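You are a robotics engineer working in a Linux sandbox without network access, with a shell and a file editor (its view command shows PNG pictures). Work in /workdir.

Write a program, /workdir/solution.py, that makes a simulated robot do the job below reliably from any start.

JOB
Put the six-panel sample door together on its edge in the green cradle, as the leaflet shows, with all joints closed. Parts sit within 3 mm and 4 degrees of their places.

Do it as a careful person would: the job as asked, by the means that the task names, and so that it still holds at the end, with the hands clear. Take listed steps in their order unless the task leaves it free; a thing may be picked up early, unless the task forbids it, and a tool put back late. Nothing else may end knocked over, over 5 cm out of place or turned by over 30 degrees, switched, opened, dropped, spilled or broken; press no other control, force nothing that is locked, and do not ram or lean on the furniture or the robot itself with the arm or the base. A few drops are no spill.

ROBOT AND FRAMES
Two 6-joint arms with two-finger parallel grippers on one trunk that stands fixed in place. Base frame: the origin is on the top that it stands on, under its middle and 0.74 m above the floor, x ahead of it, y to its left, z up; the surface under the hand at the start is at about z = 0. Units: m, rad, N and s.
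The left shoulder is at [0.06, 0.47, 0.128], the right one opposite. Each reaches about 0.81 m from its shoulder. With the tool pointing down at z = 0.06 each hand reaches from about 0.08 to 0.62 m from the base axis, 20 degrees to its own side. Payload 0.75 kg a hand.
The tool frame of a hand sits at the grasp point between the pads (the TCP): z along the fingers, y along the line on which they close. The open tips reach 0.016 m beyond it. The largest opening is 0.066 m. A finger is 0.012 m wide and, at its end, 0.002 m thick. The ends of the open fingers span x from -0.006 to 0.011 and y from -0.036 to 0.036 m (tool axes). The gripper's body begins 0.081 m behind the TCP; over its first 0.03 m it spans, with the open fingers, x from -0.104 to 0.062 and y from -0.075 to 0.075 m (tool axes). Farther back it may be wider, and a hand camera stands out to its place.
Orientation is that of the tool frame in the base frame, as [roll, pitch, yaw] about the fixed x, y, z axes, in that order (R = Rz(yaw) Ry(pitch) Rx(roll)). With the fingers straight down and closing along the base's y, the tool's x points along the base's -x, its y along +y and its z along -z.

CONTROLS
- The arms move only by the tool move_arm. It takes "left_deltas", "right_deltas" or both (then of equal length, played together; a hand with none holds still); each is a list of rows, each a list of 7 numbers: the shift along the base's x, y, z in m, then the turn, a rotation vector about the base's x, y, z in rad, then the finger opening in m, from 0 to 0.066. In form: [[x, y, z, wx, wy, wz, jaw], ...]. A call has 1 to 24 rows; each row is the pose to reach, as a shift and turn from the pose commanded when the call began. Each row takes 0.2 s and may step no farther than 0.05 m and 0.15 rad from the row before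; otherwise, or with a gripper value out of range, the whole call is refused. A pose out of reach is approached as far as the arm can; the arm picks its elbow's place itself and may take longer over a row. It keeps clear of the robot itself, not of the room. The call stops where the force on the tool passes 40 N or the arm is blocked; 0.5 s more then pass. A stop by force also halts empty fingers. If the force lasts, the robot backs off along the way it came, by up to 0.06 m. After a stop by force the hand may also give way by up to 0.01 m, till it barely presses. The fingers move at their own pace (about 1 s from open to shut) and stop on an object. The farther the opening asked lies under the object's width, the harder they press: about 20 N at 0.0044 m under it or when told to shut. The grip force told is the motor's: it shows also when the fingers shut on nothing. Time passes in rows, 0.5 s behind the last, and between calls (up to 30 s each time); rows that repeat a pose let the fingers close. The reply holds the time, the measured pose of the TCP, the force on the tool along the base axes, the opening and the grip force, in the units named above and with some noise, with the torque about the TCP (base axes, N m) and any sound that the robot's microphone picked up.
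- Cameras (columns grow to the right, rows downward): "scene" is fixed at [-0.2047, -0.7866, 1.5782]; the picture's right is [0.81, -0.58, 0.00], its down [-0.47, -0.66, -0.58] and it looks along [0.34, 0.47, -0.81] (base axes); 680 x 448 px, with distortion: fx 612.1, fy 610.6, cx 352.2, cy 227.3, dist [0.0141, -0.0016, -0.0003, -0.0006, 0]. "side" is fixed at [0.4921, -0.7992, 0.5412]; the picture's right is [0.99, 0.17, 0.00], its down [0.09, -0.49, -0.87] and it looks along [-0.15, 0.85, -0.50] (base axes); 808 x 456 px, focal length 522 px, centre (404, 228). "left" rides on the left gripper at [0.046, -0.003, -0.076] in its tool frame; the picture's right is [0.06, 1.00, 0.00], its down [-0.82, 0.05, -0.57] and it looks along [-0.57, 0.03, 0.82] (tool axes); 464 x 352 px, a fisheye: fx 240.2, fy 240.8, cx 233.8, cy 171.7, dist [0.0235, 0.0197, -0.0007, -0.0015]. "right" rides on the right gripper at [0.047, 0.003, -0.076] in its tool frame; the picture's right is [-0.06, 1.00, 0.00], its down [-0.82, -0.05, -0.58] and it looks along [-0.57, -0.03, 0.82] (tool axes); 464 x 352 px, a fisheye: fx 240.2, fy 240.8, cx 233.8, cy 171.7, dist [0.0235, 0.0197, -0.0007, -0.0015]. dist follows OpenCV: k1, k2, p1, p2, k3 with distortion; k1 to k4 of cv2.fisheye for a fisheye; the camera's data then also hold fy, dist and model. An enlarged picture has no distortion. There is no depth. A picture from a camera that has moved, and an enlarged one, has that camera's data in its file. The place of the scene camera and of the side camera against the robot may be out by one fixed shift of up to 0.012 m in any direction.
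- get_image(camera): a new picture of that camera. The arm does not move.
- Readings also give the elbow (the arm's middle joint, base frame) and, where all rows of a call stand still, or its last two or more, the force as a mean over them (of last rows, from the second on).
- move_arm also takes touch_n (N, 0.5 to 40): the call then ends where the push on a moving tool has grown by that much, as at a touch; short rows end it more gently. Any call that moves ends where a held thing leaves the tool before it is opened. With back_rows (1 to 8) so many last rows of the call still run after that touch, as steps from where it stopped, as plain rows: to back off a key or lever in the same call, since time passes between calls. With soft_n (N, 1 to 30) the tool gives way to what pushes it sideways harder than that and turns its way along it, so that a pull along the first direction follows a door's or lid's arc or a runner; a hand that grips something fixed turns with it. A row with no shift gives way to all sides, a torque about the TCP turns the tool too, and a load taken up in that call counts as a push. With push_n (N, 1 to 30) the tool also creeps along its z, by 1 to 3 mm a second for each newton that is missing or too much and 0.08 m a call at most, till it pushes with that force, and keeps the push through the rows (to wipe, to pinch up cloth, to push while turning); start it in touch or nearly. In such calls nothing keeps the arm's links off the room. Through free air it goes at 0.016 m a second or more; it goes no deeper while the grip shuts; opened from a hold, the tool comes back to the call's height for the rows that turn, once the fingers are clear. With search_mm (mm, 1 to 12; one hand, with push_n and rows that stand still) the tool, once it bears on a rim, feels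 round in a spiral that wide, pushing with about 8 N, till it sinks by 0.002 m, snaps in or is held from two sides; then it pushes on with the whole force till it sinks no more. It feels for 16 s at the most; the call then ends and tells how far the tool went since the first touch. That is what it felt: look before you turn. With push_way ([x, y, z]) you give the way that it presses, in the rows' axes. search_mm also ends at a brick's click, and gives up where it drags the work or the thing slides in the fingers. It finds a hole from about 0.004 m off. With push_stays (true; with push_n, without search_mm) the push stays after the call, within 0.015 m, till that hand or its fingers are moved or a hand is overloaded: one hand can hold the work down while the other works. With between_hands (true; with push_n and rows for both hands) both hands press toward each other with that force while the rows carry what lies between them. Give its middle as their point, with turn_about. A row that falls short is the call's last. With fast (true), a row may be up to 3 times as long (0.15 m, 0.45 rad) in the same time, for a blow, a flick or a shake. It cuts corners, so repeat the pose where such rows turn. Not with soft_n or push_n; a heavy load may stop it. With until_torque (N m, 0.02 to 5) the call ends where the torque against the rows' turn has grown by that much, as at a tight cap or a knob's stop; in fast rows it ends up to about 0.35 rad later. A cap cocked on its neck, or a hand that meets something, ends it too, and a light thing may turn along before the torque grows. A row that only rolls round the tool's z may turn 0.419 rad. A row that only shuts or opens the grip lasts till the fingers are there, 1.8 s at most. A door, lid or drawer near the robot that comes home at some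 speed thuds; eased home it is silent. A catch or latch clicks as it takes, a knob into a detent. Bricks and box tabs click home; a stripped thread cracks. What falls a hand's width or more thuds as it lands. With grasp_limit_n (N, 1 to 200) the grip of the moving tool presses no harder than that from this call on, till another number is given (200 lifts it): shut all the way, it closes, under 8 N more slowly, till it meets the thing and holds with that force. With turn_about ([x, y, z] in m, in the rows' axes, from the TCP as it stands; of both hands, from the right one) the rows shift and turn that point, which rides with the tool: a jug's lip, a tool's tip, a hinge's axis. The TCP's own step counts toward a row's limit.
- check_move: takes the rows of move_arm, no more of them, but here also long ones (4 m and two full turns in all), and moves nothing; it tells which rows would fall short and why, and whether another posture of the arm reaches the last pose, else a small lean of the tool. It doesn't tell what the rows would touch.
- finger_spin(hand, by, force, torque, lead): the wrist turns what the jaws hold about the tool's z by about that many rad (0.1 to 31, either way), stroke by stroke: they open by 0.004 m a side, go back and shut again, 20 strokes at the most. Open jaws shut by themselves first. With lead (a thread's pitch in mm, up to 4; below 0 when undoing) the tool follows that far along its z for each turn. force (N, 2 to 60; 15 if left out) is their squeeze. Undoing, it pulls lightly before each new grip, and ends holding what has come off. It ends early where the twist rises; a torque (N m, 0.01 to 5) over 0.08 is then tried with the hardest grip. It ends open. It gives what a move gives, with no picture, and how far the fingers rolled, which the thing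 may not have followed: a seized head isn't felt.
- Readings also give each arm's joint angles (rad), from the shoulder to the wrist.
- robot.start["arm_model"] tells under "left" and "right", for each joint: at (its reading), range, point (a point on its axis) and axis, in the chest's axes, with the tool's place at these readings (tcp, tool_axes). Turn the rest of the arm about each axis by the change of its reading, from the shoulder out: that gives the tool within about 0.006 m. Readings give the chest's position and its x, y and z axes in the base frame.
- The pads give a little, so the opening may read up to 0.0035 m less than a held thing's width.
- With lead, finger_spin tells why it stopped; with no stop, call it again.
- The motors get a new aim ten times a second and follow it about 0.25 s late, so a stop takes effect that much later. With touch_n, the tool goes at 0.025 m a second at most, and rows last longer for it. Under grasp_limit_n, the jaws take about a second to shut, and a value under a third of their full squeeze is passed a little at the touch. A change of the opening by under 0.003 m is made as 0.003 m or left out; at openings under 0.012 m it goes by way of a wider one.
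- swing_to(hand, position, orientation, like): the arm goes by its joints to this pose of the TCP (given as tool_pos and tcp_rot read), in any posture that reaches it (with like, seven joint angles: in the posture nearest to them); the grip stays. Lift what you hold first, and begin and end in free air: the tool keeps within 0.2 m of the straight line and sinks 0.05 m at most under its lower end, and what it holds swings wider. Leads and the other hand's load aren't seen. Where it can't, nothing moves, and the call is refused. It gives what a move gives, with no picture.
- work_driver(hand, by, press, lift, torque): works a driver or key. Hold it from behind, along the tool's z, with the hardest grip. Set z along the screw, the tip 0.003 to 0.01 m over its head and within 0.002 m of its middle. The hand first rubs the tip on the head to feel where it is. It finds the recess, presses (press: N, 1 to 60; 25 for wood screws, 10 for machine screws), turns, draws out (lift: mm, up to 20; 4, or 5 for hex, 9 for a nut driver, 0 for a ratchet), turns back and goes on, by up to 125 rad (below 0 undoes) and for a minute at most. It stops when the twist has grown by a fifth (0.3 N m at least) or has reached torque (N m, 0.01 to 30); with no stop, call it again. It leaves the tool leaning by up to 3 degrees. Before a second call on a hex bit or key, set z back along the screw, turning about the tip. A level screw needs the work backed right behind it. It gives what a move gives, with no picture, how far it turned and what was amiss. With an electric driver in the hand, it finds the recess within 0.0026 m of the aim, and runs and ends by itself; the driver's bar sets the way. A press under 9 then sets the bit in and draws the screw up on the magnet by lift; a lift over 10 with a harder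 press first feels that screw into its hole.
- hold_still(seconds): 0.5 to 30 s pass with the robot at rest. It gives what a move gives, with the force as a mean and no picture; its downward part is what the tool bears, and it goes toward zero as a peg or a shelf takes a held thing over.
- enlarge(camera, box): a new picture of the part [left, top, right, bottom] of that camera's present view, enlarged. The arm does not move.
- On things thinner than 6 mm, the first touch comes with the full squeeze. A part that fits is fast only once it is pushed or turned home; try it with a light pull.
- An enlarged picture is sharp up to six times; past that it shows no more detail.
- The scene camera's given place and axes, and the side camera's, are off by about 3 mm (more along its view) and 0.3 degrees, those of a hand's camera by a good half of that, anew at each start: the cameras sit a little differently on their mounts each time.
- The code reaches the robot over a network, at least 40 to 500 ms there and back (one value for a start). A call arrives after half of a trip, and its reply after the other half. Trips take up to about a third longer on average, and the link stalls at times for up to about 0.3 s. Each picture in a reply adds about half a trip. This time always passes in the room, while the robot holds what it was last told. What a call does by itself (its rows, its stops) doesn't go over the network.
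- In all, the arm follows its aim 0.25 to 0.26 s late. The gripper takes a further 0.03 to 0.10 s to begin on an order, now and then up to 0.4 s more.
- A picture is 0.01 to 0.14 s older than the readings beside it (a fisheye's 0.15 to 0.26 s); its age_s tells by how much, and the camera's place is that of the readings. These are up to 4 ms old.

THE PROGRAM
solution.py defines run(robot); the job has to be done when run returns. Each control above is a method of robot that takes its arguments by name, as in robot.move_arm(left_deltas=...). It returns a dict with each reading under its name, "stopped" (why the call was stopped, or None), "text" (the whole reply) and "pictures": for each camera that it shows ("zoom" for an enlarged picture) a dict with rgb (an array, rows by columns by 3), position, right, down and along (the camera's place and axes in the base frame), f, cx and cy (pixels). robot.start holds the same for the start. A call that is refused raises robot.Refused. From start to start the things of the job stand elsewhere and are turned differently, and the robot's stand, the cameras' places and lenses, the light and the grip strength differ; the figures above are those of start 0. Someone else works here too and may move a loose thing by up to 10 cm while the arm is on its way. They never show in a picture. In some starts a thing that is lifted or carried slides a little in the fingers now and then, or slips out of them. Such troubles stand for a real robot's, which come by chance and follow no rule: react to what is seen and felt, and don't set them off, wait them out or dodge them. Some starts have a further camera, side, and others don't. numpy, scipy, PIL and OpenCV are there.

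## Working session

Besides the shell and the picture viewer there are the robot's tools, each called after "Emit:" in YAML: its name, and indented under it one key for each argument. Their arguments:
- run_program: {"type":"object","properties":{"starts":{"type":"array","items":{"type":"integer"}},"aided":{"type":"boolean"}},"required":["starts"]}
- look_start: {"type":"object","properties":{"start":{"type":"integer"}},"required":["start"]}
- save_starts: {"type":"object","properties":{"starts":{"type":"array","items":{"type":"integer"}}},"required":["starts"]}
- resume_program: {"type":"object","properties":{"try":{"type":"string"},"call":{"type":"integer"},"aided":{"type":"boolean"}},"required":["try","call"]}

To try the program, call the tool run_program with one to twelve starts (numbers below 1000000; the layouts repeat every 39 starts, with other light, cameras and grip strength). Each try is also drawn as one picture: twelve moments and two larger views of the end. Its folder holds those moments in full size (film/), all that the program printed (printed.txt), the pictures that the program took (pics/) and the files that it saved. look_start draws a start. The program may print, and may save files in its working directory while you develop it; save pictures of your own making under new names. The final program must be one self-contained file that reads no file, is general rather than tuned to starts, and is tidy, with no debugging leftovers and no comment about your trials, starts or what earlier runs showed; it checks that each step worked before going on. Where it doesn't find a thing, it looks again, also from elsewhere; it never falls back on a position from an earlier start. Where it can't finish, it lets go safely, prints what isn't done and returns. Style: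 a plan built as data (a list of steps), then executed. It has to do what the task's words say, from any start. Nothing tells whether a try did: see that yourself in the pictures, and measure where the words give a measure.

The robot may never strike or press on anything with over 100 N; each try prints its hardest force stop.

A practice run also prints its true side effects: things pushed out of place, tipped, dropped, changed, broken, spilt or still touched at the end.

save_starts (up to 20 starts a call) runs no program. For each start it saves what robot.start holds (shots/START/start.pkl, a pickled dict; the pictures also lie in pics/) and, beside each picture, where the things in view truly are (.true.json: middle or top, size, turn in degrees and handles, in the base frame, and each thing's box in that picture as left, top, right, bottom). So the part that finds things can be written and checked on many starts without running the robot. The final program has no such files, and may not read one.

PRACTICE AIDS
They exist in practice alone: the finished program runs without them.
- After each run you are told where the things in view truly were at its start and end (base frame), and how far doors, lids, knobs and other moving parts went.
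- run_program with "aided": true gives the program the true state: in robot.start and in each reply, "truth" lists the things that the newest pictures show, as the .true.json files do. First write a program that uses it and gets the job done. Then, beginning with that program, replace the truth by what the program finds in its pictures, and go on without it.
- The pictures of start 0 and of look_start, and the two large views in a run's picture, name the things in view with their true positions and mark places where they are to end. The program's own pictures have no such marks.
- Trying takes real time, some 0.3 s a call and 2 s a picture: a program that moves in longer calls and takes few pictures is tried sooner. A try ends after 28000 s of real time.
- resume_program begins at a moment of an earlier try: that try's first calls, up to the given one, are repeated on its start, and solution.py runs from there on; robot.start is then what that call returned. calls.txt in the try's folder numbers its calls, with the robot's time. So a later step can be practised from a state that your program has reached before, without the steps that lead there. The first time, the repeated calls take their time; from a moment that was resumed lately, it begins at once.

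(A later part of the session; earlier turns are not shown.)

Emit:
run_program:
  starts: [0,3,5,8,12,13,15,18,21,22,27,33]

```text
start 0: the program ran to its end; ended at 73 s after 55 calls; force stops 0; side effects: none; picture: runs/009_start0/film.png
truly, at the start (base frame, m): door stile middle [0.21, 0.015, 0.01], turned -96.0 degrees; door stile middle [0.308, 0.023, 0.01], turned -95.0 degrees; end rail middle [0.329, 0.29, 0.01], turned -93.0 degrees; middle rail middle [0.405, 0.41, 0.01], turned -96.0 degrees; middle rail middle [0.209, 0.345, 0.01], turned -89.0 degrees; end rail middle [0.252, 0.512, 0.01], turned -109.0 degrees; long muntin middle [0.66, 0.423, 0.012], turned 118.0 degrees; short muntin middle [0.495, 0.569, 0.012], turned 85.0 degrees; long muntin middle [0.521, -0.039, 0.012], turned -99.0 degrees; large door panel middle [0.276, -0.302, 0.042], turned -88.0 degrees; small door panel middle [0.181, -0.306, 0.042], turned -88.0 degrees; large door panel middle [0.228, -0.304, 0.042], turned -88.0 degrees; large door panel middle [0.519, -0.332, 0.042], turned -90.0 degrees; small door panel middle [0.567, -0.333, 0.042], turned -90.0 degrees; large door panel middle [0.471, -0.332, 0.042], turned -90.0 degrees; panel rest middle [0.228, -0.304, 0.01], turned -88.0 degrees
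truly, at the end (base frame, m): door stile middle [0.21, 0.015, 0.01], turned -96.0 degrees; door stile middle [0.308, 0.023, 0.01], turned -95.0 degrees; end rail middle [0.329, 0.29, 0.01], turned -93.0 degrees; middle rail middle [0.405, 0.41, 0.01], turned -96.0 degrees; middle rail middle [0.209, 0.345, 0.01], turned -89.0 degrees; end rail middle [0.252, 0.512, 0.01], turned -109.0 degrees; long muntin middle [0.66, 0.423, 0.012], turned 118.0 degrees; short muntin middle [0.495, 0.569, 0.012], turned 85.0 degrees; long muntin middle [0.521, -0.039, 0.012], turned -99.0 degrees; large door panel middle [0.276, -0.302, 0.042], turned -88.0 degrees; small door panel middle [0.181, -0.306, 0.042], turned -88.0 degrees; large door panel middle [0.228, -0.304, 0.042], turned -88.0 degrees; large door panel middle [0.519, -0.332, 0.042], turned -90.0 degrees; small door panel middle [0.567, -0.333, 0.042], turned -90.0 degrees; large door panel middle [0.471, -0.332, 0.042], turned -90.0 degrees; panel rest middle [0.228, -0.304, 0.01], turned -88.0 degrees
right 1 None [ -4.6 -12.6 -11.5   7.2  12.6  -0.6]
left 1 None [ 2.4 -1.4  9.5 -6.8 -2.  -0.2]
left 1 None [ 10.   32.4 -51.   -2.7  55.5   4.5]
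left 1 None [ -2.6 -29.3  39.   -9.8 -27.    5.1]
left 1 None [  1.   14.4 -17.3   4.7  10.7   7.3]
left 1 None [ -0.1 -17.5  14.1  -4.9 -17.3  13.5]
left 1 None [ -0.7  -3.4   6.7 -23.1 -11.   22.5]
left 2 None [ -1.    5.4   0.7  13.3  -1.2 -14.9]
left 2 None [  1.1  -5.6   8.3   7.8  13.5 -33.7]
left 1 None [ -9.5 -18.3   5.4  13.7 -20.3   4.8]
right 1 None [ -2.3   1.2  30.9   9.2 -13.3 -20.2]
right 1 None [ 16.6  15.6 -32.4 -50.1  27.4  56.5]
right 1 None [ -7.6  -9.2   2.    8.5  -7.9 -23.3]
right 1 None [  8.9 -14.7  18.7  -9.   -2.8  23. ]
right 1 None [ -7.7   3.5  24.   21.2 -24.9 -24.2]
right 2 None [  2.4  -1.9 -31.6 -24.   17.3  31.6]
right 1 None [-19.2  -2.5   3.1  38.   -0.8 -43.9]
[2.  3.7 1.9 2.8] [-1.7  0.6  2.  -0.6 -3.6  0.7]
[2.6 2.7 2.9 2.3] [-1.7 -0.6  1.5 -4.6 -2.3  0.7]
[2.9 2.6 1.7 1.9] [-0.9 -0.5  1.6 -7.3 -2.6 -0.9]
[0.9 1.  2.  2.3] [-1.2  0.6  1.8 -4.1 -0.8 -4.1]
[2.6 2.4 2.3 2.3] [-1.4 -1.2  1.3 -4.  -1.8 -2.2]
[1.5 2.4 2.2 1.8] [-1.4  0.   1.2 -3.3  0.5  0.4]
real 53.014973878860474

start 3: the program ran to its end; ended at 73 s after 55 calls; force stops 0; side effects: none; picture: runs/009_start3/film.png
truly, at the start (base frame, m): door stile middle [0.211, -0.036, 0.01], turned -78.0 degrees; door stile middle [0.325, -0.052, 0.01], turned -87.0 degrees; end rail middle [0.241, 0.217, 0.01], turned -101.0 degrees; middle rail middle [0.268, 0.365, 0.01], turned -98.0 degrees; middle rail middle [0.359, 0.293, 0.01], turned -93.0 degrees; end rail middle [0.302, 0.459, 0.01], turned -85.0 degrees; long muntin middle [0.443, 0.458, 0.012], turned 80.0 degrees; short muntin middle [0.566, 0.466, 0.012], turned 89.0 degrees; long muntin middle [0.542, 0.291, 0.012], turned -91.0 degrees; large door panel middle [0.324,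 -0.396, 0.042], turned -121.0 degrees; small door panel middle [0.241, -0.347, 0.042], turned -121.0 degrees; large door panel middle [0.283, -0.372, 0.042], turned -121.0 degrees; large door panel middle [0.477, -0.351, 0.042], turned -76.0 degrees; small door panel middle [0.523, -0.339, 0.042], turned -76.0 degrees; large door panel middle [0.43, -0.362, 0.042], turned -76.0 degrees; panel rest middle [0.283, -0.372, 0.01], turned -121.0 degrees
truly, at the end (base frame, m): door stile middle [0.211, -0.036, 0.01], turned -78.0 degrees; door stile middle [0.325, -0.052, 0.01], turned -87.0 degrees; end rail middle [0.241, 0.217, 0.01], turned -101.0 degrees; middle rail middle [0.268, 0.365, 0.01], turned -98.0 degrees; middle rail middle [0.359, 0.293, 0.01], turned -93.0 degrees; end rail middle [0.302, 0.459, 0.01], turned -85.0 degrees; long muntin middle [0.443, 0.458, 0.012], turned 80.0 degrees; short muntin middle [0.566, 0.466, 0.012], turned 89.0 degrees; long muntin middle [0.542, 0.291, 0.012], turned -91.0 degrees; large door panel middle [0.324, -0.396, 0.042], turned -121.0 degrees; small door panel middle [0.241, -0.347, 0.042], turned -121.0 degrees; large door panel middle [0.283, -0.372, 0.042], turned -121.0 degrees; large door panel middle [0.477, -0.351, 0.042], turned -76.0 degrees; small door panel middle [0.523, -0.339, 0.042], turned -76.0 degrees; large door panel middle [0.43, -0.362, 0.042], turned -76.0 degrees; panel rest middle [0.283, -0.372, 0.01], turned -121.0 degrees
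right 1 None [ 1.3 -8.2 -5.3  2.3  5.5  7. ]
left 1 None [  5.5   5.3   1.8 -12.1   4.    8.5]
left 1 None [  8.   31.2 -51.2   1.3  54.8  -9.3]
left 1 None [  1.8 -23.9  32.1  -3.2 -22.7  11.2]
left 1 None [ -7.2   7.6 -12.8   6.1   9.7   2.5]
left 1 None [  4.3 -19.1   6.4  -5.6  -8.8  14.6]
left 1 None [ -5.3   0.2   7.5 -19.9  -9.1  16.4]
left 2 None [ -3.9   4.9   7.7  14.1  -6.6 -25.5]
left 2 None [  3.9  -3.2   1.4  11.9  14.6 -24.1]
left 1 None [ -1.9 -13.1   0.9   7.  -17.2   9.1]
right 1 None [ -5.7   7.5  15.3  11.3  -2.6 -20.7]
right 1 None [ 12.5  12.5 -24.4 -40.9  20.8  37.8]
right 1 None [  7.8 -13.5   8.8   8.3 -12.5  -2.9]
right 1 None [ -5.4 -10.2  17.8   1.5  -4.7   1.7]
right 1 None [ -0.5   6.6  14.2   6.1 -15.6  -0.2]
right 2 None [ -0.4  -9.1 -16.6  -8.    9.4  15.5]
right 1 None [-16.2  -4.6   2.9  28.8   4.  -39.3]
[1.8 3.4 1.7 1.8] [ 0.2  1.5  0.9 -4.7 -3.   2.3]
[2.  1.8 1.2 2.2] [-0.3 -0.1  2.2 -3.5 -5.2 -0.4]
[14.3 13.3 15.  13.3] [ -9.9  -7.3   5.1  -3.7 -10.7 -32.9]
[1.9 2.4 1.8 1.7] [ 1.3 -0.2 -1.2  2.7  2.6 -0.8]
[2.3 2.3 2.4 3.1] [ 1.7  0.8 -2.5  2.3  4.5  0.9]
[2.2 3.5 1.9 1.5] [-0.3  1.4  0.   4.2 -0.7 -5.8]
real 54.54162001609802

start 5: the program ran to its end; ended at 80 s after 55 calls; force stops 0; side effects: none; picture: runs/009_start5/film.png
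truly, at the start (base frame, m): door stile middle [0.229, 0.04, 0.01], turned -96.0 degrees; door stile middle [0.308, 0.023, 0.01], turned -90.0 degrees; end rail middle [0.3, 0.298, 0.01], turned -89.0 degrees; middle rail middle [0.313, 0.419, 0.01], turned -91.0 degrees; middle rail middle [0.313, 0.351, 0.01], turned -90.0 degrees; end rail middle [0.251, 0.495, 0.01], turned -78.0 degrees; long muntin middle [0.513, 0.134, 0.012], turned 87.0 degrees; short muntin middle [0.465, 0.449, 0.012], turned -41.0 degrees; long muntin middle [0.565, 0.318, 0.012], turned 58.0 degrees; large door panel middle [0.311, -0.307, 0.042], turned -96.0 degrees; small door panel middle [0.215, -0.297, 0.042], turned -96.0 degrees; large door panel middle [0.263, -0.302, 0.042], turned -96.0 degrees; large door panel middle [0.524, -0.29, 0.042], turned -86.0 degrees; small door panel middle [0.572, -0.287, 0.042], turned -86.0 degrees; large door panel middle [0.476, -0.294, 0.042], turned -86.0 degrees; panel rest middle [0.263, -0.302, 0.01], turned -96.0 degrees
truly, at the end (base frame, m): door stile middle [0.229, 0.04, 0.01], turned -96.0 degrees; door stile middle [0.308, 0.023, 0.01], turned -90.0 degrees; end rail middle [0.3, 0.298, 0.01], turned -89.0 degrees; middle rail middle [0.313, 0.419, 0.01], turned -91.0 degrees; middle rail middle [0.313, 0.351, 0.01], turned -90.0 degrees; end rail middle [0.251, 0.495, 0.01], turned -78.0 degrees; long muntin middle [0.513, 0.134, 0.012], turned 87.0 degrees; short muntin middle [0.465, 0.449, 0.012], turned -41.0 degrees; long muntin middle [0.565, 0.318, 0.012], turned 58.0 degrees; large door panel middle [0.311, -0.307, 0.042], turned -96.0 degrees; small door panel middle [0.215, -0.297, 0.042], turned -96.0 degrees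; large door panel middle [0.263, -0.302, 0.042], turned -96.0 degrees; large door panel middle [0.524, -0.29, 0.042], turned -86.0 degrees; small door panel middle [0.572, -0.287, 0.042], turned -86.0 degrees; large door panel middle [0.476, -0.294, 0.042], turned -86.0 degrees; panel rest middle [0.263, -0.302, 0.01], turned -96.0 degrees
right 1 None [ -0.6 -11.1  -5.3   2.    6.3  -4.1]
left 1 None [ 2.1  3.4  5.7 -6.9  0.4 -3.6]
left 1 None [  9.3  26.5 -41.6  -4.4  50.2   8.2]
left 1 None [  1.2 -23.   23.5  -4.  -16.4   4.8]
left 1 None [ -9.3  18.2 -20.5  -1.8  12.2   0.8]
left 1 None [  2.5 -12.5   6.   -3.3 -11.3   9.6]
left 1 None [-10.5   6.   -2.7 -25.4   0.5  16.8]
left 2 None [ -3.7  -3.3  20.5  12.2 -11.7 -22. ]
left 2 None [ -2.4  -3.5   6.4  12.9   6.9 -33.7]
left 1 None [ -6.2  -7.  -10.6  10.7 -10.4  14. ]
right 1 None [-4.7 11.8 15.4  8.  -9.9 -9.9]
right 1 None [ 18.1   2.6 -14.9 -43.5  17.8  44.9]
right 1 None [-11.4  -3.4  -3.6  12.4   1.2 -23.9]
right 1 None [-2.2 -7.1 11.5  0.8 -3.   7.3]
right 1 None [ -2.6   5.9  10.3  18.7  -9.6 -18.7]
right 2 None [  0.2 -10.8  -5.2 -13.   -1.3  22.8]
right 1 None [-24.7   6.7 -12.   31.6  11.8 -43.4]
[2.1 3.7 1.  0.5] [ 0.1  0.3 -0.4  2.9  2.1  1.4]
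[0.4 2.4 1.7 1.6] [-0.6  0.5  1.4 -4.  -2.9  3. ]
[2.8 1.8 2.4 3. ] [-1.6 -0.   2.6 -1.5  0.7 -0.1]
[1.  1.8 3.1 4. ] [-2.  -1.8 -3.   2.3  7.9 -1.4]
[3.6 3.2 2.7 1.6] [ 0.4 -0.9 -1.3  2.3  1.5 -1.4]
[1.3 2.5 2.6 1.7] [-0.2  1.1  1.2 -1.1 -2.3  1.1]
real 56.63579869270325

start 8: the program ran to its end; ended at 80 s after 55 calls; force stops 0; side effects: none; picture: runs/009_start8/film.png
truly, at the start (base frame, m): door stile middle [0.222, -0.003, 0.01], turned -78.0 degrees; door stile middle [0.32, -0.035, 0.01], turned -91.0 degrees; end rail middle [0.293, 0.238, 0.01], turned -84.0 degrees; middle rail middle [0.392, 0.373, 0.01], turned -96.0 degrees; middle rail middle [0.287, 0.305, 0.01], turned -86.0 degrees; end rail middle [0.346, 0.447, 0.01], turned -90.0 degrees; long muntin middle [0.616, 0.469, 0.012], turned 27.0 degrees; short muntin middle [0.471, 0.14, 0.012], turned -149.0 degrees; long muntin middle [0.569, 0.349, 0.012], turned -72.0 degrees; large door panel middle [0.3, -0.326, 0.042], turned -77.0 degrees; small door panel middle [0.206, -0.348, 0.042], turned -77.0 degrees; large door panel middle [0.253, -0.337, 0.042], turned -77.0 degrees; large door panel middle [0.532, -0.356, 0.042], turned -116.0 degrees; small door panel middle [0.575, -0.378, 0.042], turned -116.0 degrees; large door panel middle [0.489, -0.335, 0.042], turned -116.0 degrees; panel rest middle [0.253, -0.337, 0.01], turned -77.0 degrees
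truly, at the end (base frame, m): door stile middle [0.222, -0.003, 0.01], turned -78.0 degrees; door stile middle [0.32, -0.035, 0.01], turned -91.0 degrees; end rail middle [0.293, 0.238, 0.01], turned -84.0 degrees; middle rail middle [0.392, 0.373, 0.01], turned -96.0 degrees; middle rail middle [0.287, 0.305, 0.01], turned -86.0 degrees; end rail middle [0.346, 0.447, 0.01], turned -90.0 degrees; long muntin middle [0.616, 0.469, 0.012], turned 27.0 degrees; short muntin middle [0.471, 0.14, 0.012], turned -149.0 degrees; long muntin middle [0.569, 0.349, 0.012], turned -72.0 degrees; large door panel middle [0.3, -0.326, 0.042], turned -77.0 degrees; small door panel middle [0.206, -0.348, 0.042], turned -77.0 degrees; large door panel middle [0.253, -0.337, 0.042], turned -77.0 degrees; large door panel middle [0.532, -0.356, 0.042], turned -116.0 degrees; small door panel middle [0.575, -0.378, 0.042], turned -116.0 degrees; large door panel middle [0.489, -0.335, 0.042], turned -116.0 degrees; panel rest middle [0.253, -0.337, 0.01], turned -77.0 degrees
right 1 None [-4.9 -8.7 -6.8  4.   6.4 -1.2]
left 1 None [  7.3   1.2  -2.6 -13.   10.1   9.9]
left 1 None [  6.3  33.6 -41.2  -2.6  42.5  -4.9]
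left 1 None [  7.3 -23.7  36.4   0.7 -24.6  20.7]
left 1 None [-18.7  11.7 -16.7   5.2  12.3 -16.2]
left 1 None [ -0.8 -22.4   5.3  -8.9  -6.3   7.6]
left 1 None [ -2.9   4.3   2.1 -35.2  -7.2  26. ]
left 2 None [ -8.9   9.3  14.2  27.1  -8.  -37. ]
left 2 None [  8.1  -6.   -1.5   3.7  13.6 -14.2]
left 1 None [ -7.8 -14.7   1.1  10.8 -15.7   3.4]
right 1 None [  1.2  14.7  10.8   9.2  -6.4 -10.5]
right 1 None [ 14.3   0.6 -14.6 -40.6  21.   40.9]
right 1 None [  6.9 -13.7   4.7  11.8  -2.3   0.2]
right 1 None [-17.4  -0.1  11.6  -3.9  -7.  -17.4]
right 1 None [ -2.4   2.2  22.3  17.6 -16.1  -7.2]
right 2 None [  3.9  -7.6 -27.2 -14.   13.2  21.3]
right 1 None [-19.4   5.7 -12.8  30.8  17.8 -44. ]
[0.9 3.2 2.1 1.3] [-0.4 -0.2  1.2 -3.5 -3.6 -0.6]
[2.  2.9 1.3 1.7] [-1.3  1.1  0.4 -3.4  1.7  4.7]
[ 7.7 10.2  7.4  5. ] [ -3.1  -2.6   3.    3.6 -13.  -12.1]
[1.6 1.3 1.4 0.8] [ 0.3 -0.5 -0.6 -2.4 -0.8 -4.1]
[1.1 1.8 2.3 1.4] [-0.1 -1.2 -0.6 -1.1  3.4 -0.4]
[1.4 1.6 2.4 3.4] [-0.1  2.2  2.5 -0.5 -4.1 -1.8]
real 57.48045229911804

start 12: the program ran to its end; ended at 75 s after 55 calls; force stops 0; side effects: none; picture: runs/009_start12/film.png
truly, at the start (base frame, m): door stile middle [0.233, -0.037, 0.01], turned -92.0 degrees; door stile middle [0.322, -0.016, 0.01], turned -87.0 degrees; end rail middle [0.305, 0.225, 0.01], turned -91.0 degrees; middle rail middle [0.337, 0.389, 0.01], turned -87.0 degrees; middle rail middle [0.328, 0.313, 0.01], turned -72.0 degrees; end rail middle [0.296, 0.478, 0.01], turned -88.0 degrees; long muntin middle [0.522, 0.48, 0.012], turned -158.0 degrees; short muntin middle [0.507, 0.088, 0.012], turned 114.0 degrees; long muntin middle [0.602, 0.295, 0.012], turned 10.0 degrees; large door panel middle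 [0.274, -0.333, 0.042], turned -86.0 degrees; small door panel middle [0.178, -0.339, 0.042], turned -86.0 degrees; large door panel middle [0.226, -0.336, 0.042], turned -86.0 degrees; large door panel middle [0.42, -0.349, 0.042], turned -103.0 degrees; small door panel middle [0.467, -0.359, 0.042], turned -103.0 degrees; large door panel middle [0.373, -0.338, 0.042], turned -103.0 degrees; panel rest middle [0.42, -0.349, 0.01], turned -103.0 degrees
truly, at the end (base frame, m): door stile middle [0.233, -0.037, 0.01], turned -92.0 degrees; door stile middle [0.322, -0.016, 0.01], turned -87.0 degrees; end rail middle [0.305, 0.225, 0.01], turned -91.0 degrees; middle rail middle [0.337, 0.389, 0.01], turned -87.0 degrees; middle rail middle [0.328, 0.313, 0.01], turned -72.0 degrees; end rail middle [0.296, 0.478, 0.01], turned -88.0 degrees; long muntin middle [0.522, 0.48, 0.012], turned -158.0 degrees; short muntin middle [0.507, 0.088, 0.012], turned 114.0 degrees; long muntin middle [0.602, 0.295, 0.012], turned 10.0 degrees; large door panel middle [0.274, -0.333, 0.042], turned -86.0 degrees; small door panel middle [0.178, -0.339, 0.042], turned -86.0 degrees; large door panel middle [0.226, -0.336, 0.042], turned -86.0 degrees; large door panel middle [0.42, -0.349, 0.042], turned -103.0 degrees; small door panel middle [0.467, -0.359, 0.042], turned -103.0 degrees; large door panel middle [0.373, -0.338, 0.042], turned -103.0 degrees; panel rest middle [0.226, -0.336, 0.01], turned -86.0 degrees
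right 1 None [ -2.6  -8.3 -18.5   3.2  13.2  -2. ]
left 1 None [ 3.3 -2.1 12.6 -7.7  2.4  0.3]
left 1 None [ 10.   31.8 -48.9  -0.5  50.9   1.8]
left 1 None [  1.3 -17.3  13.2  -5.2 -12.5   6.2]
left 1 None [-2.  12.2 -6.7  2.2  4.6  5. ]
left 1 None [  4.8 -15.5   4.9  -2.6 -16.5  22.2]
left 1 None [ -5.6   3.    2.5 -14.4  -5.9  17.7]
left 2 None [  3.9   3.    3.   15.   -2.8 -14.8]
left 2 None [  1.3 -11.1  13.8   5.2   4.5 -23.8]
left 1 None [ -9.8  -7.9  -2.2  17.4 -14.4  -2.5]
right 1 None [  2.5   3.2  30.5   8.1 -14.2   0. ]
right 1 None [ 10.9  12.7 -30.2 -38.5  25.7  36.4]
right 1 None [ -2.4 -10.8   9.7   8.5 -11.2 -16.8]
right 1 None [ 3.4 -3.7  5.2 -6.7  1.1 16.7]
right 1 None [ -1.3   5.   11.3  13.8 -15.3 -10.6]
right 2 None [  4.6 -10.7 -16.8 -17.3   8.3  29.3]
right 1 None [-14.   -0.8  -2.1  30.2   1.7 -37. ]
[1.8 2.6 1.7 1.9] [-1.5  0.2  1.1 -1.3 -0.2  0.7]
[2.3 1.9 1.9 2.4] [-1.   0.6  2.1 -0.6 -3.4  0.3]
[6.8 6.1 6.4 6.1] [ -3.8  -4.5   1.7  -2.7  -2.6 -14.6]
[14.9  3.5  2.4  2.1] [ 0.5  1.1  1.7 -1.9 -0.9 -1.1]
[1.3 2.3 0.8 3.1] [ 0.7 -1.3 -2.7 -0.6  2.3 -2.2]
[1.5 1.8 2.2 2.3] [-0.8 -1.   1.9 -7.9 -4.7 -0.9]
real 54.51038575172424

start 13: the program ran to its end; ended at 88 s after 55 calls; force stops 0; side effects: none; picture: runs/009_start13/film.png
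truly, at the start (base frame, m): door stile middle [0.239, 0.024, 0.01], turned -93.0 degrees; door stile middle [0.318, 0.046, 0.01], turned -86.0 degrees; end rail middle [0.332, 0.288, 0.01], turned -85.0 degrees; middle rail middle [0.247, 0.427, 0.01], turned -93.0 degrees; middle rail middle [0.316, 0.364, 0.01], turned -84.0 degrees; end rail middle [0.273, 0.495, 0.01], turned -99.0 degrees; long muntin middle [0.641, 0.465, 0.012], turned 80.0 degrees; short muntin middle [0.585, 0.35, 0.012], turned -47.0 degrees; long muntin middle [0.481, 0.382, 0.012], turned 106.0 degrees; large door panel middle [0.3, -0.296, 0.042], turned -56.0 degrees; small door panel middle [0.22, -0.35, 0.042], turned -56.0 degrees; large door panel middle [0.26, -0.323, 0.042], turned -56.0 degrees; large door panel middle [0.58, -0.304, 0.042], turned -74.0 degrees; small door panel middle [0.626, -0.291, 0.042], turned -74.0 degrees; large door panel middle [0.534, -0.317, 0.042], turned -74.0 degrees; panel rest middle [0.26, -0.323, 0.01], turned -56.0 degrees
truly, at the end (base frame, m): door stile middle [0.239, 0.024, 0.01], turned -93.0 degrees; door stile middle [0.318, 0.046, 0.01], turned -86.0 degrees; end rail middle [0.332, 0.288, 0.01], turned -85.0 degrees; middle rail middle [0.247, 0.427, 0.01], turned -93.0 degrees; middle rail middle [0.316, 0.364, 0.01], turned -84.0 degrees; end rail middle [0.273, 0.495, 0.01], turned -99.0 degrees; long muntin middle [0.641, 0.465, 0.012], turned 80.0 degrees; short muntin middle [0.585, 0.35, 0.012], turned -47.0 degrees; long muntin middle [0.481, 0.382, 0.012], turned 106.0 degrees; large door panel middle [0.3, -0.296, 0.042], turned -56.0 degrees; small door panel middle [0.22, -0.35, 0.042], turned -56.0 degrees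; large door panel middle [0.26, -0.323, 0.042], turned -56.0 degrees; large door panel middle [0.58, -0.304, 0.042], turned -74.0 degrees; small door panel middle [0.626, -0.291, 0.042], turned -74.0 degrees; large door panel middle [0.534, -0.317, 0.042], turned -74.0 degrees; panel rest middle [0.26, -0.323, 0.01], turned -56.0 degrees
right 1 None [ -7.   -3.2 -20.5   4.6  15.4  -7.3]
left 1 None [ 7.5  5.1 -0.6 -7.1  5.9  5.1]
left 1 None [  0.8  27.  -34.3  -7.4  40.2  -1.7]
left 1 None [ -0.5 -18.2  18.5   1.  -22.5  -2.4]
left 1 None [-5.9  8.6 -8.8  5.1  8.  13.5]
left 1 None [  8.6 -14.5   4.3  -3.4 -20.    8.8]
left 1 None [ -3.8  11.    1.6 -21.9 -11.7  23.7]
left 2 None [ -8.6  11.3 -15.7  -0.6  21.2  -2.8]
left 1 None [ -1.5  -5.4   5.1  46.   12.2 -51.3]
left 2 None [ -0.3 -12.2  10.8   6.6 -42.3  -0.4]
right 1 None [ -2.1  10.7  21.7  13.3  -9.9 -15.2]
right 1 None [ 18.3   0.1 -16.3 -44.9  20.2  50.8]
right 1 None [ -0.1 -13.8  -7.1  14.3   7.6 -12.5]
right 1 None [  2.9  -1.4  18.8 -14.4 -17.1  11.2]
right 1 None [-14.8  10.2   8.9  31.3 -14.4 -32.2]
right 2 None [ 12.4 -11.5 -13.9 -21.2   6.5  28.9]
right 1 None [-23.1   5.4  -3.8  37.4   4.6 -43.7]
[2.6 4.  3.2 1.5] [-0.9  1.   0.6  3.3 -1.3  0.9]
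[1.9 2.9 1.7 1.5] [-1.4 -0.3  0.6 -4.7  0.6 -2.7]
[3.1 4.  3.  2.1] [-1.4  0.9  1.3  1.8 -3.2 -4.5]
[1.3 2.5 2.5 2. ] [-0.3 -1.  -1.7 -0.2  5.9  0. ]
[3.2 3.2 2.5 3. ] [ 2.5  0.6 -1.5  3.9 -1.1  1.1]
[1.9 1.9 1.7 2.6] [-0.8  0.5  2.4 -4.2 -9.4 -2.5]
real 60.94707417488098

start 15: the program ran to its end; ended at 72 s after 55 calls; force stops 0; side effects: none; picture: runs/009_start15/film.png
truly, at the start (base frame, m): door stile middle [0.226, -0.002, 0.01], turned -87.0 degrees; door stile middle [0.304, 0.042, 0.01], turned -90.0 degrees; end rail middle [0.317, 0.284, 0.01], turned -94.0 degrees; middle rail middle [0.27, 0.409, 0.01], turned -90.0 degrees; middle rail middle [0.304, 0.352, 0.01], turned -94.0 degrees; end rail middle [0.283, 0.477, 0.01], turned -90.0 degrees; long muntin middle [0.338, 0.551, 0.012], turned 22.0 degrees; short muntin middle [0.477, 0.142, 0.012], turned -71.0 degrees; long muntin middle [0.567, 0.369, 0.012], turned -86.0 degrees; large door panel middle [0.301, -0.318, 0.042], turned -104.0 degrees; small door panel middle [0.208, -0.295, 0.042], turned -104.0 degrees; large door panel middle [0.255, -0.307, 0.042], turned -104.0 degrees; large door panel middle [0.49, -0.306, 0.042], turned -93.0 degrees; small door panel middle [0.538, -0.308, 0.042], turned -93.0 degrees; large door panel middle [0.442, -0.303, 0.042], turned -93.0 degrees; panel rest middle [0.255, -0.307, 0.01], turned -104.0 degrees
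truly, at the end (base frame, m): door stile middle [0.226, -0.002, 0.01], turned -87.0 degrees; door stile middle [0.304, 0.042, 0.01], turned -90.0 degrees; end rail middle [0.317, 0.284, 0.01], turned -94.0 degrees; middle rail middle [0.27, 0.409, 0.01], turned -90.0 degrees; middle rail middle [0.304, 0.352, 0.01], turned -94.0 degrees; end rail middle [0.283, 0.477, 0.01], turned -90.0 degrees; long muntin middle [0.338, 0.551, 0.012], turned 22.0 degrees; short muntin middle [0.477, 0.142, 0.012], turned -71.0 degrees; long muntin middle [0.567, 0.369, 0.012], turned -86.0 degrees; large door panel middle [0.301, -0.318, 0.042], turned -104.0 degrees; small door panel middle [0.208, -0.295, 0.042], turned -104.0 degrees; large door panel middle [0.255, -0.307, 0.042], turned -104.0 degrees; large door panel middle [0.49, -0.306, 0.042], turned -93.0 degrees; small door panel middle [0.538, -0.308, 0.042], turned -93.0 degrees; large door panel middle [0.442, -0.303, 0.042], turned -93.0 degrees; panel rest middle [0.255, -0.307, 0.01], turned -104.0 degrees
right 1 None [ -8.6 -17.8  10.3  10.3  -4.8  -7.6]
left 1 None [ 2.2 -3.4 12.2 -6.9 -0.9  4.2]
left 1 None [  5.6  18.3 -18.2   0.   29.1  -2.8]
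left 1 None [ -1.7  -1.9 -10.7  -0.9  -5.6   0. ]
left 1 None [-1.7  7.9 -3.4 -0.6  7.4  6.1]
left 1 None [ -2.4 -24.5  -0.4  -7.7  -5.6  20.3]
left 1 None [  1.4  11.9   1.1 -25.4 -10.3  20.6]
left 2 None [ -4.6   6.3  21.1  17.9 -18.3 -33.9]
left 2 None [ 5.2 -6.2 -2.3  8.8 17.7 -7.7]
left 1 None [-15.   -5.9  -7.3  12.9 -18.3  -7.7]
right 1 None [ 3.1 11.3  5.1  6.6  6.3 -4.8]
right 1 None [ 13.8  14.6 -29.1 -43.5  15.1  42.6]
right 1 None [  3.3 -10.    1.1   7.4  -1.6  -7.7]
right 1 None [-13.7  -9.   18.2  -0.7  -5.9  -6.7]
right 1 None [ -6.2   7.5  12.3  13.  -20.3 -12.8]
right 2 None [  6.8  -2.6 -15.1 -10.    5.5  18.6]
right 1 None [-22.9   0.1 -12.1  30.5  12.9 -31.7]
[1.7 2.4 3.1 2. ] [-0.8 -1.1  1.4 -0.6 -5.4 -1.1]
[2.3 2.4 1.5 2.4] [ 0.4 -0.4 -2.3  4.6  5.7  1.1]
[1.7 0.6 1.2 3. ] [-0.1  1.2  2.7 -3.4 -7.2  1. ]
[4.  0.9 4.3 2.4] [-1.1 -0.2  2.1 -4.2 -5.4  2.2]
[2.5 2.9 1.2 2.5] [-0.7  1.9  1.5 -0.  -0.6 -6.2]
[2.4 2.4 3.6 1.5] [-0.3  0.2  1.4  0.8 -1.3 -0.1]
real 52.094730615615845

start 18: the program ran to its end; ended at 90 s after 55 calls; force stops 0; side effects: none; picture: runs/009_start18/film.png
truly, at the start (base frame, m): door stile middle [0.211, 0.059, 0.01], turned -94.0 degrees; door stile middle [0.307, 0.099, 0.01], turned -87.0 degrees; end rail middle [0.3, 0.347, 0.01], turned -91.0 degrees; middle rail middle [0.407, 0.477, 0.01], turned -84.0 degrees; middle rail middle [0.306, 0.408, 0.01], turned -95.0 degrees; end rail middle [0.265, 0.562, 0.01], turned -72.0 degrees; long muntin middle [0.497, 0.166, 0.012], turned 91.0 degrees; short muntin middle [0.41, 0.613, 0.012], turned -31.0 degrees; long muntin middle [0.481, 0.356, 0.012], turned -92.0 degrees; large door panel middle [0.258, -0.266, 0.042], turned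 -84.0 degrees; small door panel middle [0.162, -0.276, 0.042], turned -84.0 degrees; large door panel middle [0.21, -0.271, 0.042], turned -84.0 degrees; large door panel middle [0.429, -0.27, 0.042], turned -52.0 degrees; small door panel middle [0.467, -0.241, 0.042], turned -52.0 degrees; large door panel middle [0.391, -0.299, 0.042], turned -52.0 degrees; panel rest middle [0.429, -0.27, 0.01], turned -52.0 degrees
truly, at the end (base frame, m): door stile middle [0.211, 0.059, 0.01], turned -94.0 degrees; door stile middle [0.307, 0.099, 0.01], turned -87.0 degrees; end rail middle [0.3, 0.347, 0.01], turned -91.0 degrees; middle rail middle [0.407, 0.477, 0.01], turned -84.0 degrees; middle rail middle [0.306, 0.408, 0.01], turned -95.0 degrees; end rail middle [0.265, 0.562, 0.01], turned -72.0 degrees; long muntin middle [0.497, 0.166, 0.012], turned 91.0 degrees; short muntin middle [0.41, 0.613, 0.012], turned -31.0 degrees; long muntin middle [0.481, 0.356, 0.012], turned -92.0 degrees; large door panel middle [0.258, -0.266, 0.042], turned -84.0 degrees; small door panel middle [0.162, -0.276, 0.042], turned -84.0 degrees; large door panel middle [0.21, -0.271, 0.042], turned -84.0 degrees; large door panel middle [0.429, -0.27, 0.042], turned -52.0 degrees; small door panel middle [0.467, -0.241, 0.042], turned -52.0 degrees; large door panel middle [0.391, -0.299, 0.042], turned -52.0 degrees; panel rest middle [0.21, -0.271, 0.01], turned -84.0 degrees
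right 1 None [ -8.8 -13.1 -12.4   4.   16.5 -10.1]
left 1 None [ 2.5  0.9 -1.4 -5.2  9.6  1.7]
left 1 None [ 11.9  26.2 -30.1  -5.5  37.5  -6.1]
left 1 None [  4.  -13.3   9.9  -5.6  -9.9  13.9]
left 1 None [ -7.6  14.4 -17.    4.3   9.5   0.5]
left 1 None [  8.7 -19.2   9.5  -1.3 -23.5  15.8]
left 1 None [ -6.6   6.4  -7.5 -28.9   0.5  23. ]
left 2 None [ -5.4   7.4   8.5  12.6  -8.4 -27.9]
left 2 None [  7.4  -1.4  -1.3  13.7  10.2 -19.3]
left 1 None [ -3.7 -21.8   2.3  12.8 -10.8   2.6]
right 1 None [  3.5   8.4  23.6  10.3 -12.1  -6.8]
right 1 None [ 17.   13.  -29.  -46.9  24.4  50.2]
right 1 None [ 9.7 -6.6 -3.  10.3 -4.6 -7.3]
right 1 None [ -9.   -7.9   9.8 -10.8  -2.    5.3]
right 1 None [ -4.2   7.9   3.7  18.9  -8.9 -16.5]
right 2 None [  5.5 -10.4 -10.9 -19.5  -0.2  35.1]
right 1 None [-19.   -6.3   0.2  30.5  11.1 -48.9]
[0.7 3.6 1.7 3. ] [-2.   0.   2.2 -5.3 -3.6 -0.1]
[3.7 2.4 2.7 2.8] [-2.4  0.7  1.4 -1.7  2.3 -0.3]
[2.1 3.5 2.8 2.2] [-0.7  0.5  2.  -1.6 -3.8  1.6]
[1.  2.1 1.5 1.7] [ 0.8 -0.7 -1.3  1.6  2.  -0.5]
[2.  0.4 3.1 3.6] [-0.5 -1.2 -3.4  2.3  6.3  0.3]
[1.3 0.5 2.7 1.6] [ 0.9  0.  -1.3  3.7 -0.1  0.5]
real 62.0140860080719

start 21: the program ran to its end; ended at 81 s after 55 calls; force stops 0; side effects: none; picture: runs/009_start21/film.png
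truly, at the start (base frame, m): door stile middle [0.254, 0.036, 0.01], turned -88.0 degrees; door stile middle [0.325, 0.046, 0.01], turned -88.0 degrees; end rail middle [0.354, 0.292, 0.01], turned -96.0 degrees; middle rail middle [0.335, 0.41, 0.01], turned -96.0 degrees; middle rail middle [0.313, 0.351, 0.01], turned -90.0 degrees; end rail middle [0.296, 0.486, 0.01], turned -96.0 degrees; long muntin middle [0.131, 0.147, 0.012], turned -9.0 degrees; short muntin middle [0.474, 0.503, 0.012], turned -128.0 degrees; long muntin middle [0.572, 0.444, 0.012], turned 36.0 degrees; large door panel middle [0.283, -0.308, 0.042], turned -78.0 degrees; small door panel middle [0.189, -0.328, 0.042], turned -78.0 degrees; large door panel middle [0.236, -0.318, 0.042], turned -78.0 degrees; large door panel middle [0.509, -0.332, 0.042], turned -62.0 degrees; small door panel middle [0.551, -0.309, 0.042], turned -62.0 degrees; large door panel middle [0.467, -0.354, 0.042], turned -62.0 degrees; door leaflet middle [0.601, 0.131, 0.133], turned -93.0 degrees
truly, at the end (base frame, m): door stile middle [0.254, 0.036, 0.01], turned -88.0 degrees; door stile middle [0.325, 0.046, 0.01], turned -88.0 degrees; end rail middle [0.354, 0.292, 0.01], turned -96.0 degrees; middle rail middle [0.335, 0.41, 0.01], turned -96.0 degrees; middle rail middle [0.313, 0.351, 0.01], turned -90.0 degrees; end rail middle [0.296, 0.486, 0.01], turned -96.0 degrees; long muntin middle [0.131, 0.147, 0.012], turned -9.0 degrees; short muntin middle [0.474, 0.503, 0.012], turned -128.0 degrees; long muntin middle [0.572, 0.444, 0.012], turned 36.0 degrees; large door panel middle [0.283, -0.308, 0.042], turned -78.0 degrees; small door panel middle [0.189, -0.328, 0.042], turned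 -78.0 degrees; large door panel middle [0.236, -0.318, 0.042], turned -78.0 degrees; large door panel middle [0.509, -0.332, 0.042], turned -62.0 degrees; small door panel middle [0.551, -0.309, 0.042], turned -62.0 degrees; large door panel middle [0.467, -0.354, 0.042], turned -62.0 degrees; panel rest middle [0.236, -0.318, 0.01], turned -78.0 degrees
right 1 None [ -5.  -10.3  -6.6   5.4  13.   -8.3]
left 1 None [ 0.2  0.5  5.1 -5.5  1.9  1.1]
left 1 None [  7.2  31.9 -43.7  -7.6  46.8  -0.7]
left 1 None [ 11.1 -22.3  24.   -2.1 -21.6  10.4]
left 1 None [ -9.2  20.5 -19.    5.6  12.1   4.3]
left 1 None [  7.6 -15.4   1.7  -0.7 -12.7  12.4]
left 1 None [-10.   -0.1   5.7 -30.2  -7.3  30.2]
left 2 None [ -9.1  11.9  -7.9   1.   16.6 -10.2]
left 1 None [ -2.2   2.6  -9.5  47.6  19.1 -54.6]
left 2 None [  1.5 -22.   19.1  -3.8 -42.8  15.6]
right 1 None [ 2.9  9.6 19.6  0.9 -8.3  1. ]
right 1 None [ 10.1   6.2 -15.7 -34.8  10.8  32.6]
right 1 None [ -2.9  -7.   -0.8  13.   -0.2 -15.3]
right 1 None [ 4.6 -4.3 11.3 -5.6 -9.3  8.7]
right 1 None [ -7.7   6.3  14.3  24.9 -16.2 -16.9]
right 2 None [  3.6  -4.8 -18.2 -18.1   6.5  24.5]
right 1 None [ -7.1  -0.6  -4.3  28.9  10.5 -33.1]
[1.9 4.  1.9 2.1] [-0.8  1.3  1.3  1.1  1.5 -3.3]
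[2.5 3.2 2.3 2.3] [-0.8  1.4  1.7  1.7 -2.4 -1.9]
[3.9 1.9 1.7 1.8] [-1.4 -0.8  0.8 -2.1  0.8  1.6]
[1.2 1.4 1.3 2.3] [ 1.7 -0.7 -1.4  2.9  2.1  2.5]
[2.7 1.6 2.2 1.8] [ 1.3  0.2 -1.2  5.7 -0.7  2.2]
[1.9 3.  2.2 1.9] [-0.1  1.4  1.2  1.3 -5.3 -1.2]
real 57.75551915168762

start 22: the program ran to its end; ended at 82 s after 55 calls; force stops 0; side effects: none; picture: runs/009_start22/film.png
truly, at the start (base frame, m): door stile middle [0.194, 0.014, 0.01], turned -80.0 degrees; door stile middle [0.312, -0.01, 0.01], turned -97.0 degrees; end rail middle [0.244, 0.27, 0.01], turned -75.0 degrees; middle rail middle [0.264, 0.411, 0.01], turned -82.0 degrees; middle rail middle [0.327, 0.343, 0.01], turned -91.0 degrees; end rail middle [0.27, 0.516, 0.01], turned -64.0 degrees; long muntin middle [0.488, 0.559, 0.012], turned -32.0 degrees; short muntin middle [0.466, 0.428, 0.012], turned 49.0 degrees; long muntin middle [0.608, 0.415, 0.012], turned -56.0 degrees; large door panel middle [0.349, -0.306, 0.042], turned -81.0 degrees; small door panel middle [0.255, -0.322, 0.042], turned -81.0 degrees; large door panel middle [0.302, -0.314, 0.042], turned -81.0 degrees; large door panel middle [0.555, -0.324, 0.042], turned -68.0 degrees; small door panel middle [0.6, -0.306, 0.042], turned -68.0 degrees; large door panel middle [0.511, -0.342, 0.042], turned -68.0 degrees; door leaflet middle [0.586, 0.003, 0.133], turned -98.0 degrees
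truly, at the end (base frame, m): door stile middle [0.194, 0.014, 0.01], turned -80.0 degrees; door stile middle [0.312, -0.01, 0.01], turned -97.0 degrees; end rail middle [0.244, 0.27, 0.01], turned -75.0 degrees; middle rail middle [0.264, 0.411, 0.01], turned -82.0 degrees; middle rail middle [0.327, 0.343, 0.01], turned -91.0 degrees; end rail middle [0.27, 0.516, 0.01], turned -64.0 degrees; long muntin middle [0.488, 0.559, 0.012], turned -32.0 degrees; short muntin middle [0.466, 0.428, 0.012], turned 49.0 degrees; long muntin middle [0.608, 0.415, 0.012], turned -56.0 degrees; large door panel middle [0.349, -0.306, 0.042], turned -81.0 degrees; small door panel middle [0.255, -0.322, 0.042], turned -81.0 degrees; large door panel middle [0.302, -0.314, 0.042], turned -81.0 degrees; large door panel middle [0.555, -0.324, 0.042], turned -68.0 degrees; small door panel middle [0.6, -0.306, 0.042], turned -68.0 degrees; large door panel middle [0.511, -0.342, 0.042], turned -68.0 degrees; panel rest middle [0.302, -0.314, 0.01], turned -81.0 degrees
right 1 None [ -3.1  -6.4 -22.3   5.6  18.4  -2.4]
left 1 None [ 1.2 -2.   9.4 -7.   0.9 -0.3]
left 1 None [  7.7  26.2 -30.5  -4.2  35.9   3.7]
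left 1 None [ 13.3 -16.8  22.2  -4.8 -17.9  16.3]
left 1 None [ -7.9  11.7 -19.    5.   11.9   2.6]
left 1 None [  7.8  -5.7  -7.8  -3.4 -10.2  18.6]
left 1 None [ -3.1   4.6   4.9 -16.9 -11.7  13.3]
left 2 None [-13.6  12.3 -11.5  -7.9  25.5  -6.9]
left 1 None [  9.8  -1.5 -10.5  37.8  14.8 -26.8]
left 2 None [  0.9 -21.9  20.6   1.  -38.6   8.9]
right 1 None [ -0.   -8.   47.4   7.  -23.   -8.8]
right 1 None [ 11.3  17.9 -43.5 -46.3  36.3  41.7]
right 1 None [ -4.4  -9.7   7.3  10.9  -8.7 -18. ]
right 1 None [ 6.2 -2.1  8.3 -7.8 -3.5 18.6]
right 1 None [ -5.5   2.9  22.4  22.2 -29.  -17.3]
right 2 None [  5.7  -5.8 -31.6 -14.6  14.9  26.2]
right 1 None [-15.2   4.3 -11.   30.6  14.9 -32.9]
[1.8 3.5 2.9 1.8] [-1.5 -0.3 -1.   1.1  6.7 -1.1]
[1.6 1.2 2.7 3.5] [ 0.3 -2.1 -2.7 -2.8  3.4  3.1]
[1.6 2.9 1.5 2. ] [-1.  -0.8  1.5 -3.9 -3.2 -2.5]
[1.1 0.3 3.2 2.8] [ 0.9  1.1  2.4 -2.5 -6.6  1.2]
[1.9 2.3 1.3 2.9] [ 0.   2.7  1.   2.8 -1.8 -1.5]
[3.  2.2 1.8 1.9] [ 0.1  1.2  1.4 -1.5 -6.4 -0.1]
real 57.96402645111084

start 27: the program ran to its end; ended at 86 s after 55 calls; force stops 0; side effects: none; picture: runs/009_start27/film.png
truly, at the start (base frame, m): door stile middle [0.199, -0.028, 0.01], turned -107.0 degrees; door stile middle [0.336, -0.081, 0.01], turned -90.0 degrees; end rail middle [0.313, 0.224, 0.01], turned -88.0 degrees; middle rail middle [0.303, 0.369, 0.01], turned -84.0 degrees; middle rail middle [0.346, 0.283, 0.01], turned -89.0 degrees; end rail middle [0.383, 0.436, 0.01], turned -89.0 degrees; long muntin middle [0.396, 0.521, 0.012], turned -28.0 degrees; short muntin middle [0.478, 0.174, 0.012], turned -41.0 degrees; long muntin middle [0.55, 0.492, 0.012], turned -171.0 degrees; large door panel middle [0.339, -0.387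, 0.042], turned -84.0 degrees; small door panel middle [0.244, -0.398, 0.042], turned -84.0 degrees; large door panel middle [0.291, -0.392, 0.042], turned -84.0 degrees; large door panel middle [0.48, -0.392, 0.042], turned -86.0 degrees; small door panel middle [0.528, -0.389, 0.042], turned -86.0 degrees; large door panel middle [0.432, -0.395, 0.042], turned -86.0 degrees; panel rest middle [0.291, -0.392, 0.01], turned -84.0 degrees
truly, at the end (base frame, m): door stile middle [0.199, -0.028, 0.01], turned -107.0 degrees; door stile middle [0.336, -0.081, 0.01], turned -90.0 degrees; end rail middle [0.313, 0.224, 0.01], turned -88.0 degrees; middle rail middle [0.303, 0.369, 0.01], turned -84.0 degrees; middle rail middle [0.346, 0.283, 0.01], turned -89.0 degrees; end rail middle [0.383, 0.436, 0.01], turned -89.0 degrees; long muntin middle [0.396, 0.521, 0.012], turned -28.0 degrees; short muntin middle [0.478, 0.174, 0.012], turned -41.0 degrees; long muntin middle [0.55, 0.492, 0.012], turned -171.0 degrees; large door panel middle [0.339, -0.387, 0.042], turned -84.0 degrees; small door panel middle [0.244, -0.398, 0.042], turned -84.0 degrees; large door panel middle [0.291, -0.392, 0.042], turned -84.0 degrees; large door panel middle [0.48, -0.392, 0.042], turned -86.0 degrees; small door panel middle [0.528, -0.389, 0.042], turned -86.0 degrees; large door panel middle [0.432, -0.395, 0.042], turned -86.0 degrees; panel rest middle [0.291, -0.392, 0.01], turned -84.0 degrees
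right 1 None [-15.4 -16.6  -4.7  10.3  14.  -18.3]
left 1 None [ 2.6  3.7  5.  -6.4 -4.7  2.6]
left 1 None [  7.8  28.3 -43.1  -5.4  58.3   1.6]
left 1 None [  0.1 -15.8  17.1  -1.7 -24.6   2.3]
left 1 None [  3.8  17.1 -14.3   5.3  12.6  17.2]
left 1 None [  2.9 -21.3   6.7  -2.8 -11.4   4.4]
left 1 None [ -4.4   3.4   4.8 -26.6  -9.7  24.1]
left 2 None [  2.8   6.9   5.7  19.   -8.1 -25. ]
left 2 None [ -0.1   1.1 -13.3   7.7  25.7 -21.8]
left 1 None [ -4.9  -9.4  -2.7  10.1 -12.7   2.2]
right 1 None [  9.8   8.7  22.4   4.  -15.    4.9]
right 1 None [ 15.6   9.5 -19.7 -44.1  15.   35.8]
right 1 None [ 4.7 -6.4 -5.7  8.9 -0.2 -7.1]
right 1 None [-6.3 -8.6 16.  -2.3 -8.2  4.3]
right 1 None [  2.4   2.3  17.6  10.9 -11.    3.6]
right 2 None [  2.7  -3.8 -18.8 -14.    2.3  19.1]
right 1 None [-16.   -1.7  -7.8  25.2  11.7 -37.1]
[1.5 3.1 2.8 2. ] [-0.5  1.6  1.1  1.1 -3.1  3.6]
[3.3 4.3 2.9 2.3] [-2.2  0.2  0.7 -1.2  1.1 -1. ]
[20.9 18.1 18.9 20.7] [-13.8 -11.4  10.4  -9.9  -6.  -68.1]
[2.2 2.2 2.1 1.4] [ 1.2  0.2 -0.8 -0.2 -2.6 -1. ]
[1.6 1.9 1.7 2. ] [ 1.1 -1.6 -0.2  1.1  3.4 -0.3]
[5.4 5.5 3.9 1.7] [-1.   0.5  1.2 -4.4 -0.7 -1.4]
real 58.95969843864441

start 33: the program ran to its end; ended at 72 s after 55 calls; force stops 0; side effects: none; picture: runs/009_start33/film.png
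truly, at the start (base frame, m): door stile middle [0.195, 0.039, 0.01], turned -106.0 degrees; door stile middle [0.324, 0.011, 0.01], turned -92.0 degrees; end rail middle [0.31, 0.27, 0.01], turned -91.0 degrees; middle rail middle [0.265, 0.419, 0.01], turned -91.0 degrees; middle rail middle [0.399, 0.36, 0.01], turned -83.0 degrees; end rail middle [0.379, 0.492, 0.01], turned -77.0 degrees; long muntin middle [0.514, 0.139, 0.012], turned -122.0 degrees; short muntin middle [0.558, 0.334, 0.012], turned 125.0 degrees; long muntin middle [0.075, 0.244, 0.012], turned 71.0 degrees; large door panel middle [0.287, -0.34, 0.042], turned -113.0 degrees; small door panel middle [0.198, -0.302, 0.042], turned -113.0 degrees; large door panel middle [0.243, -0.321, 0.042], turned -113.0 degrees; large door panel middle [0.494, -0.326, 0.042], turned -105.0 degrees; small door panel middle [0.541, -0.338, 0.042], turned -105.0 degrees; large door panel middle [0.448, -0.313, 0.042], turned -105.0 degrees; panel rest middle [0.243, -0.321, 0.01], turned -113.0 degrees
truly, at the end (base frame, m): door stile middle [0.195, 0.039, 0.01], turned -106.0 degrees; door stile middle [0.324, 0.011, 0.01], turned -92.0 degrees; end rail middle [0.31, 0.27, 0.01], turned -91.0 degrees; middle rail middle [0.265, 0.419, 0.01], turned -91.0 degrees; middle rail middle [0.399, 0.36, 0.01], turned -83.0 degrees; end rail middle [0.379, 0.492, 0.01], turned -77.0 degrees; long muntin middle [0.514, 0.139, 0.012], turned -122.0 degrees; short muntin middle [0.558, 0.334, 0.012], turned 125.0 degrees; long muntin middle [0.075, 0.244, 0.012], turned 71.0 degrees; large door panel middle [0.287, -0.34, 0.042], turned -113.0 degrees; small door panel middle [0.198, -0.302, 0.042], turned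 -113.0 degrees; large door panel middle [0.243, -0.321, 0.042], turned -113.0 degrees; large door panel middle [0.494, -0.326, 0.042], turned -105.0 degrees; small door panel middle [0.541, -0.338, 0.042], turned -105.0 degrees; large door panel middle [0.448, -0.313, 0.042], turned -105.0 degrees; panel rest middle [0.243, -0.321, 0.01], turned -113.0 degrees
right 1 None [-9.6 -7.2 -8.7  2.2  9.4 -5.9]
left 1 None [ 4.6  1.2 -0.8 -9.9  8.7  6. ]
left 1 None [ 10.2  30.6 -42.   -2.5  44.1  -7.5]
left 1 None [  4.  -21.8  23.6  -9.7 -11.1  10.6]
left 1 None [-10.1  12.6  -9.8   4.2   0.6   4.4]
left 1 None [  5.1 -27.7  11.7 -11.4 -16.4  13.5]
left 1 None [ -5.3   5.8   1.3 -37.9  -9.   30.5]
left 2 None [ -7.7  -7.2  23.8  27.2 -16.  -42.1]
left 2 None [  7.1  -8.5   8.3   4.5  15.5 -19.1]
left 1 None [-13.3  -4.6 -12.7  14.1 -15.9  -6. ]
right 1 None [  9.2   8.5  17.8   9.  -12.9   0. ]
right 1 None [  8.    7.6 -29.6 -40.6  34.7  33.2]
right 1 None [  2.4  -8.1   5.6  11.7 -12.7  -6.3]
right 1 None [ -4.9  -5.2  15.6 -10.3  -7.    2. ]
right 1 None [ -5.8   6.2  12.5  20.  -14.  -20.5]
right 2 None [ 11.9  -7.1 -32.  -25.   16.5  39.7]
right 1 None [-27.2   0.5   1.2  28.    5.  -48.4]
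[2.8 2.9 2.3 0.8] [-0.7  0.1 -0.2 -0.1  1.5  2.4]
[2.7 1.  1.8 1.5] [ 0.  -0.7 -1.3  1.1  3.4 -2.6]
[1.3 1.9 1.7 1.4] [-0.1  1.3  0.5 -0.4 -1.5  0.5]
[1.8 2.4 1.5 1.8] [ 1.3  0.4 -1.3  1.   1.4  0.1]
[1.8 1.4 2.2 2.6] [ 1.1 -0.8 -2.2  2.8  3.4  3.3]
[1.7 2.4 1.9 2.7] [-0.3  0.   2.6 -0.4 -4.7 -1.3]
real 52.7752001285553
```

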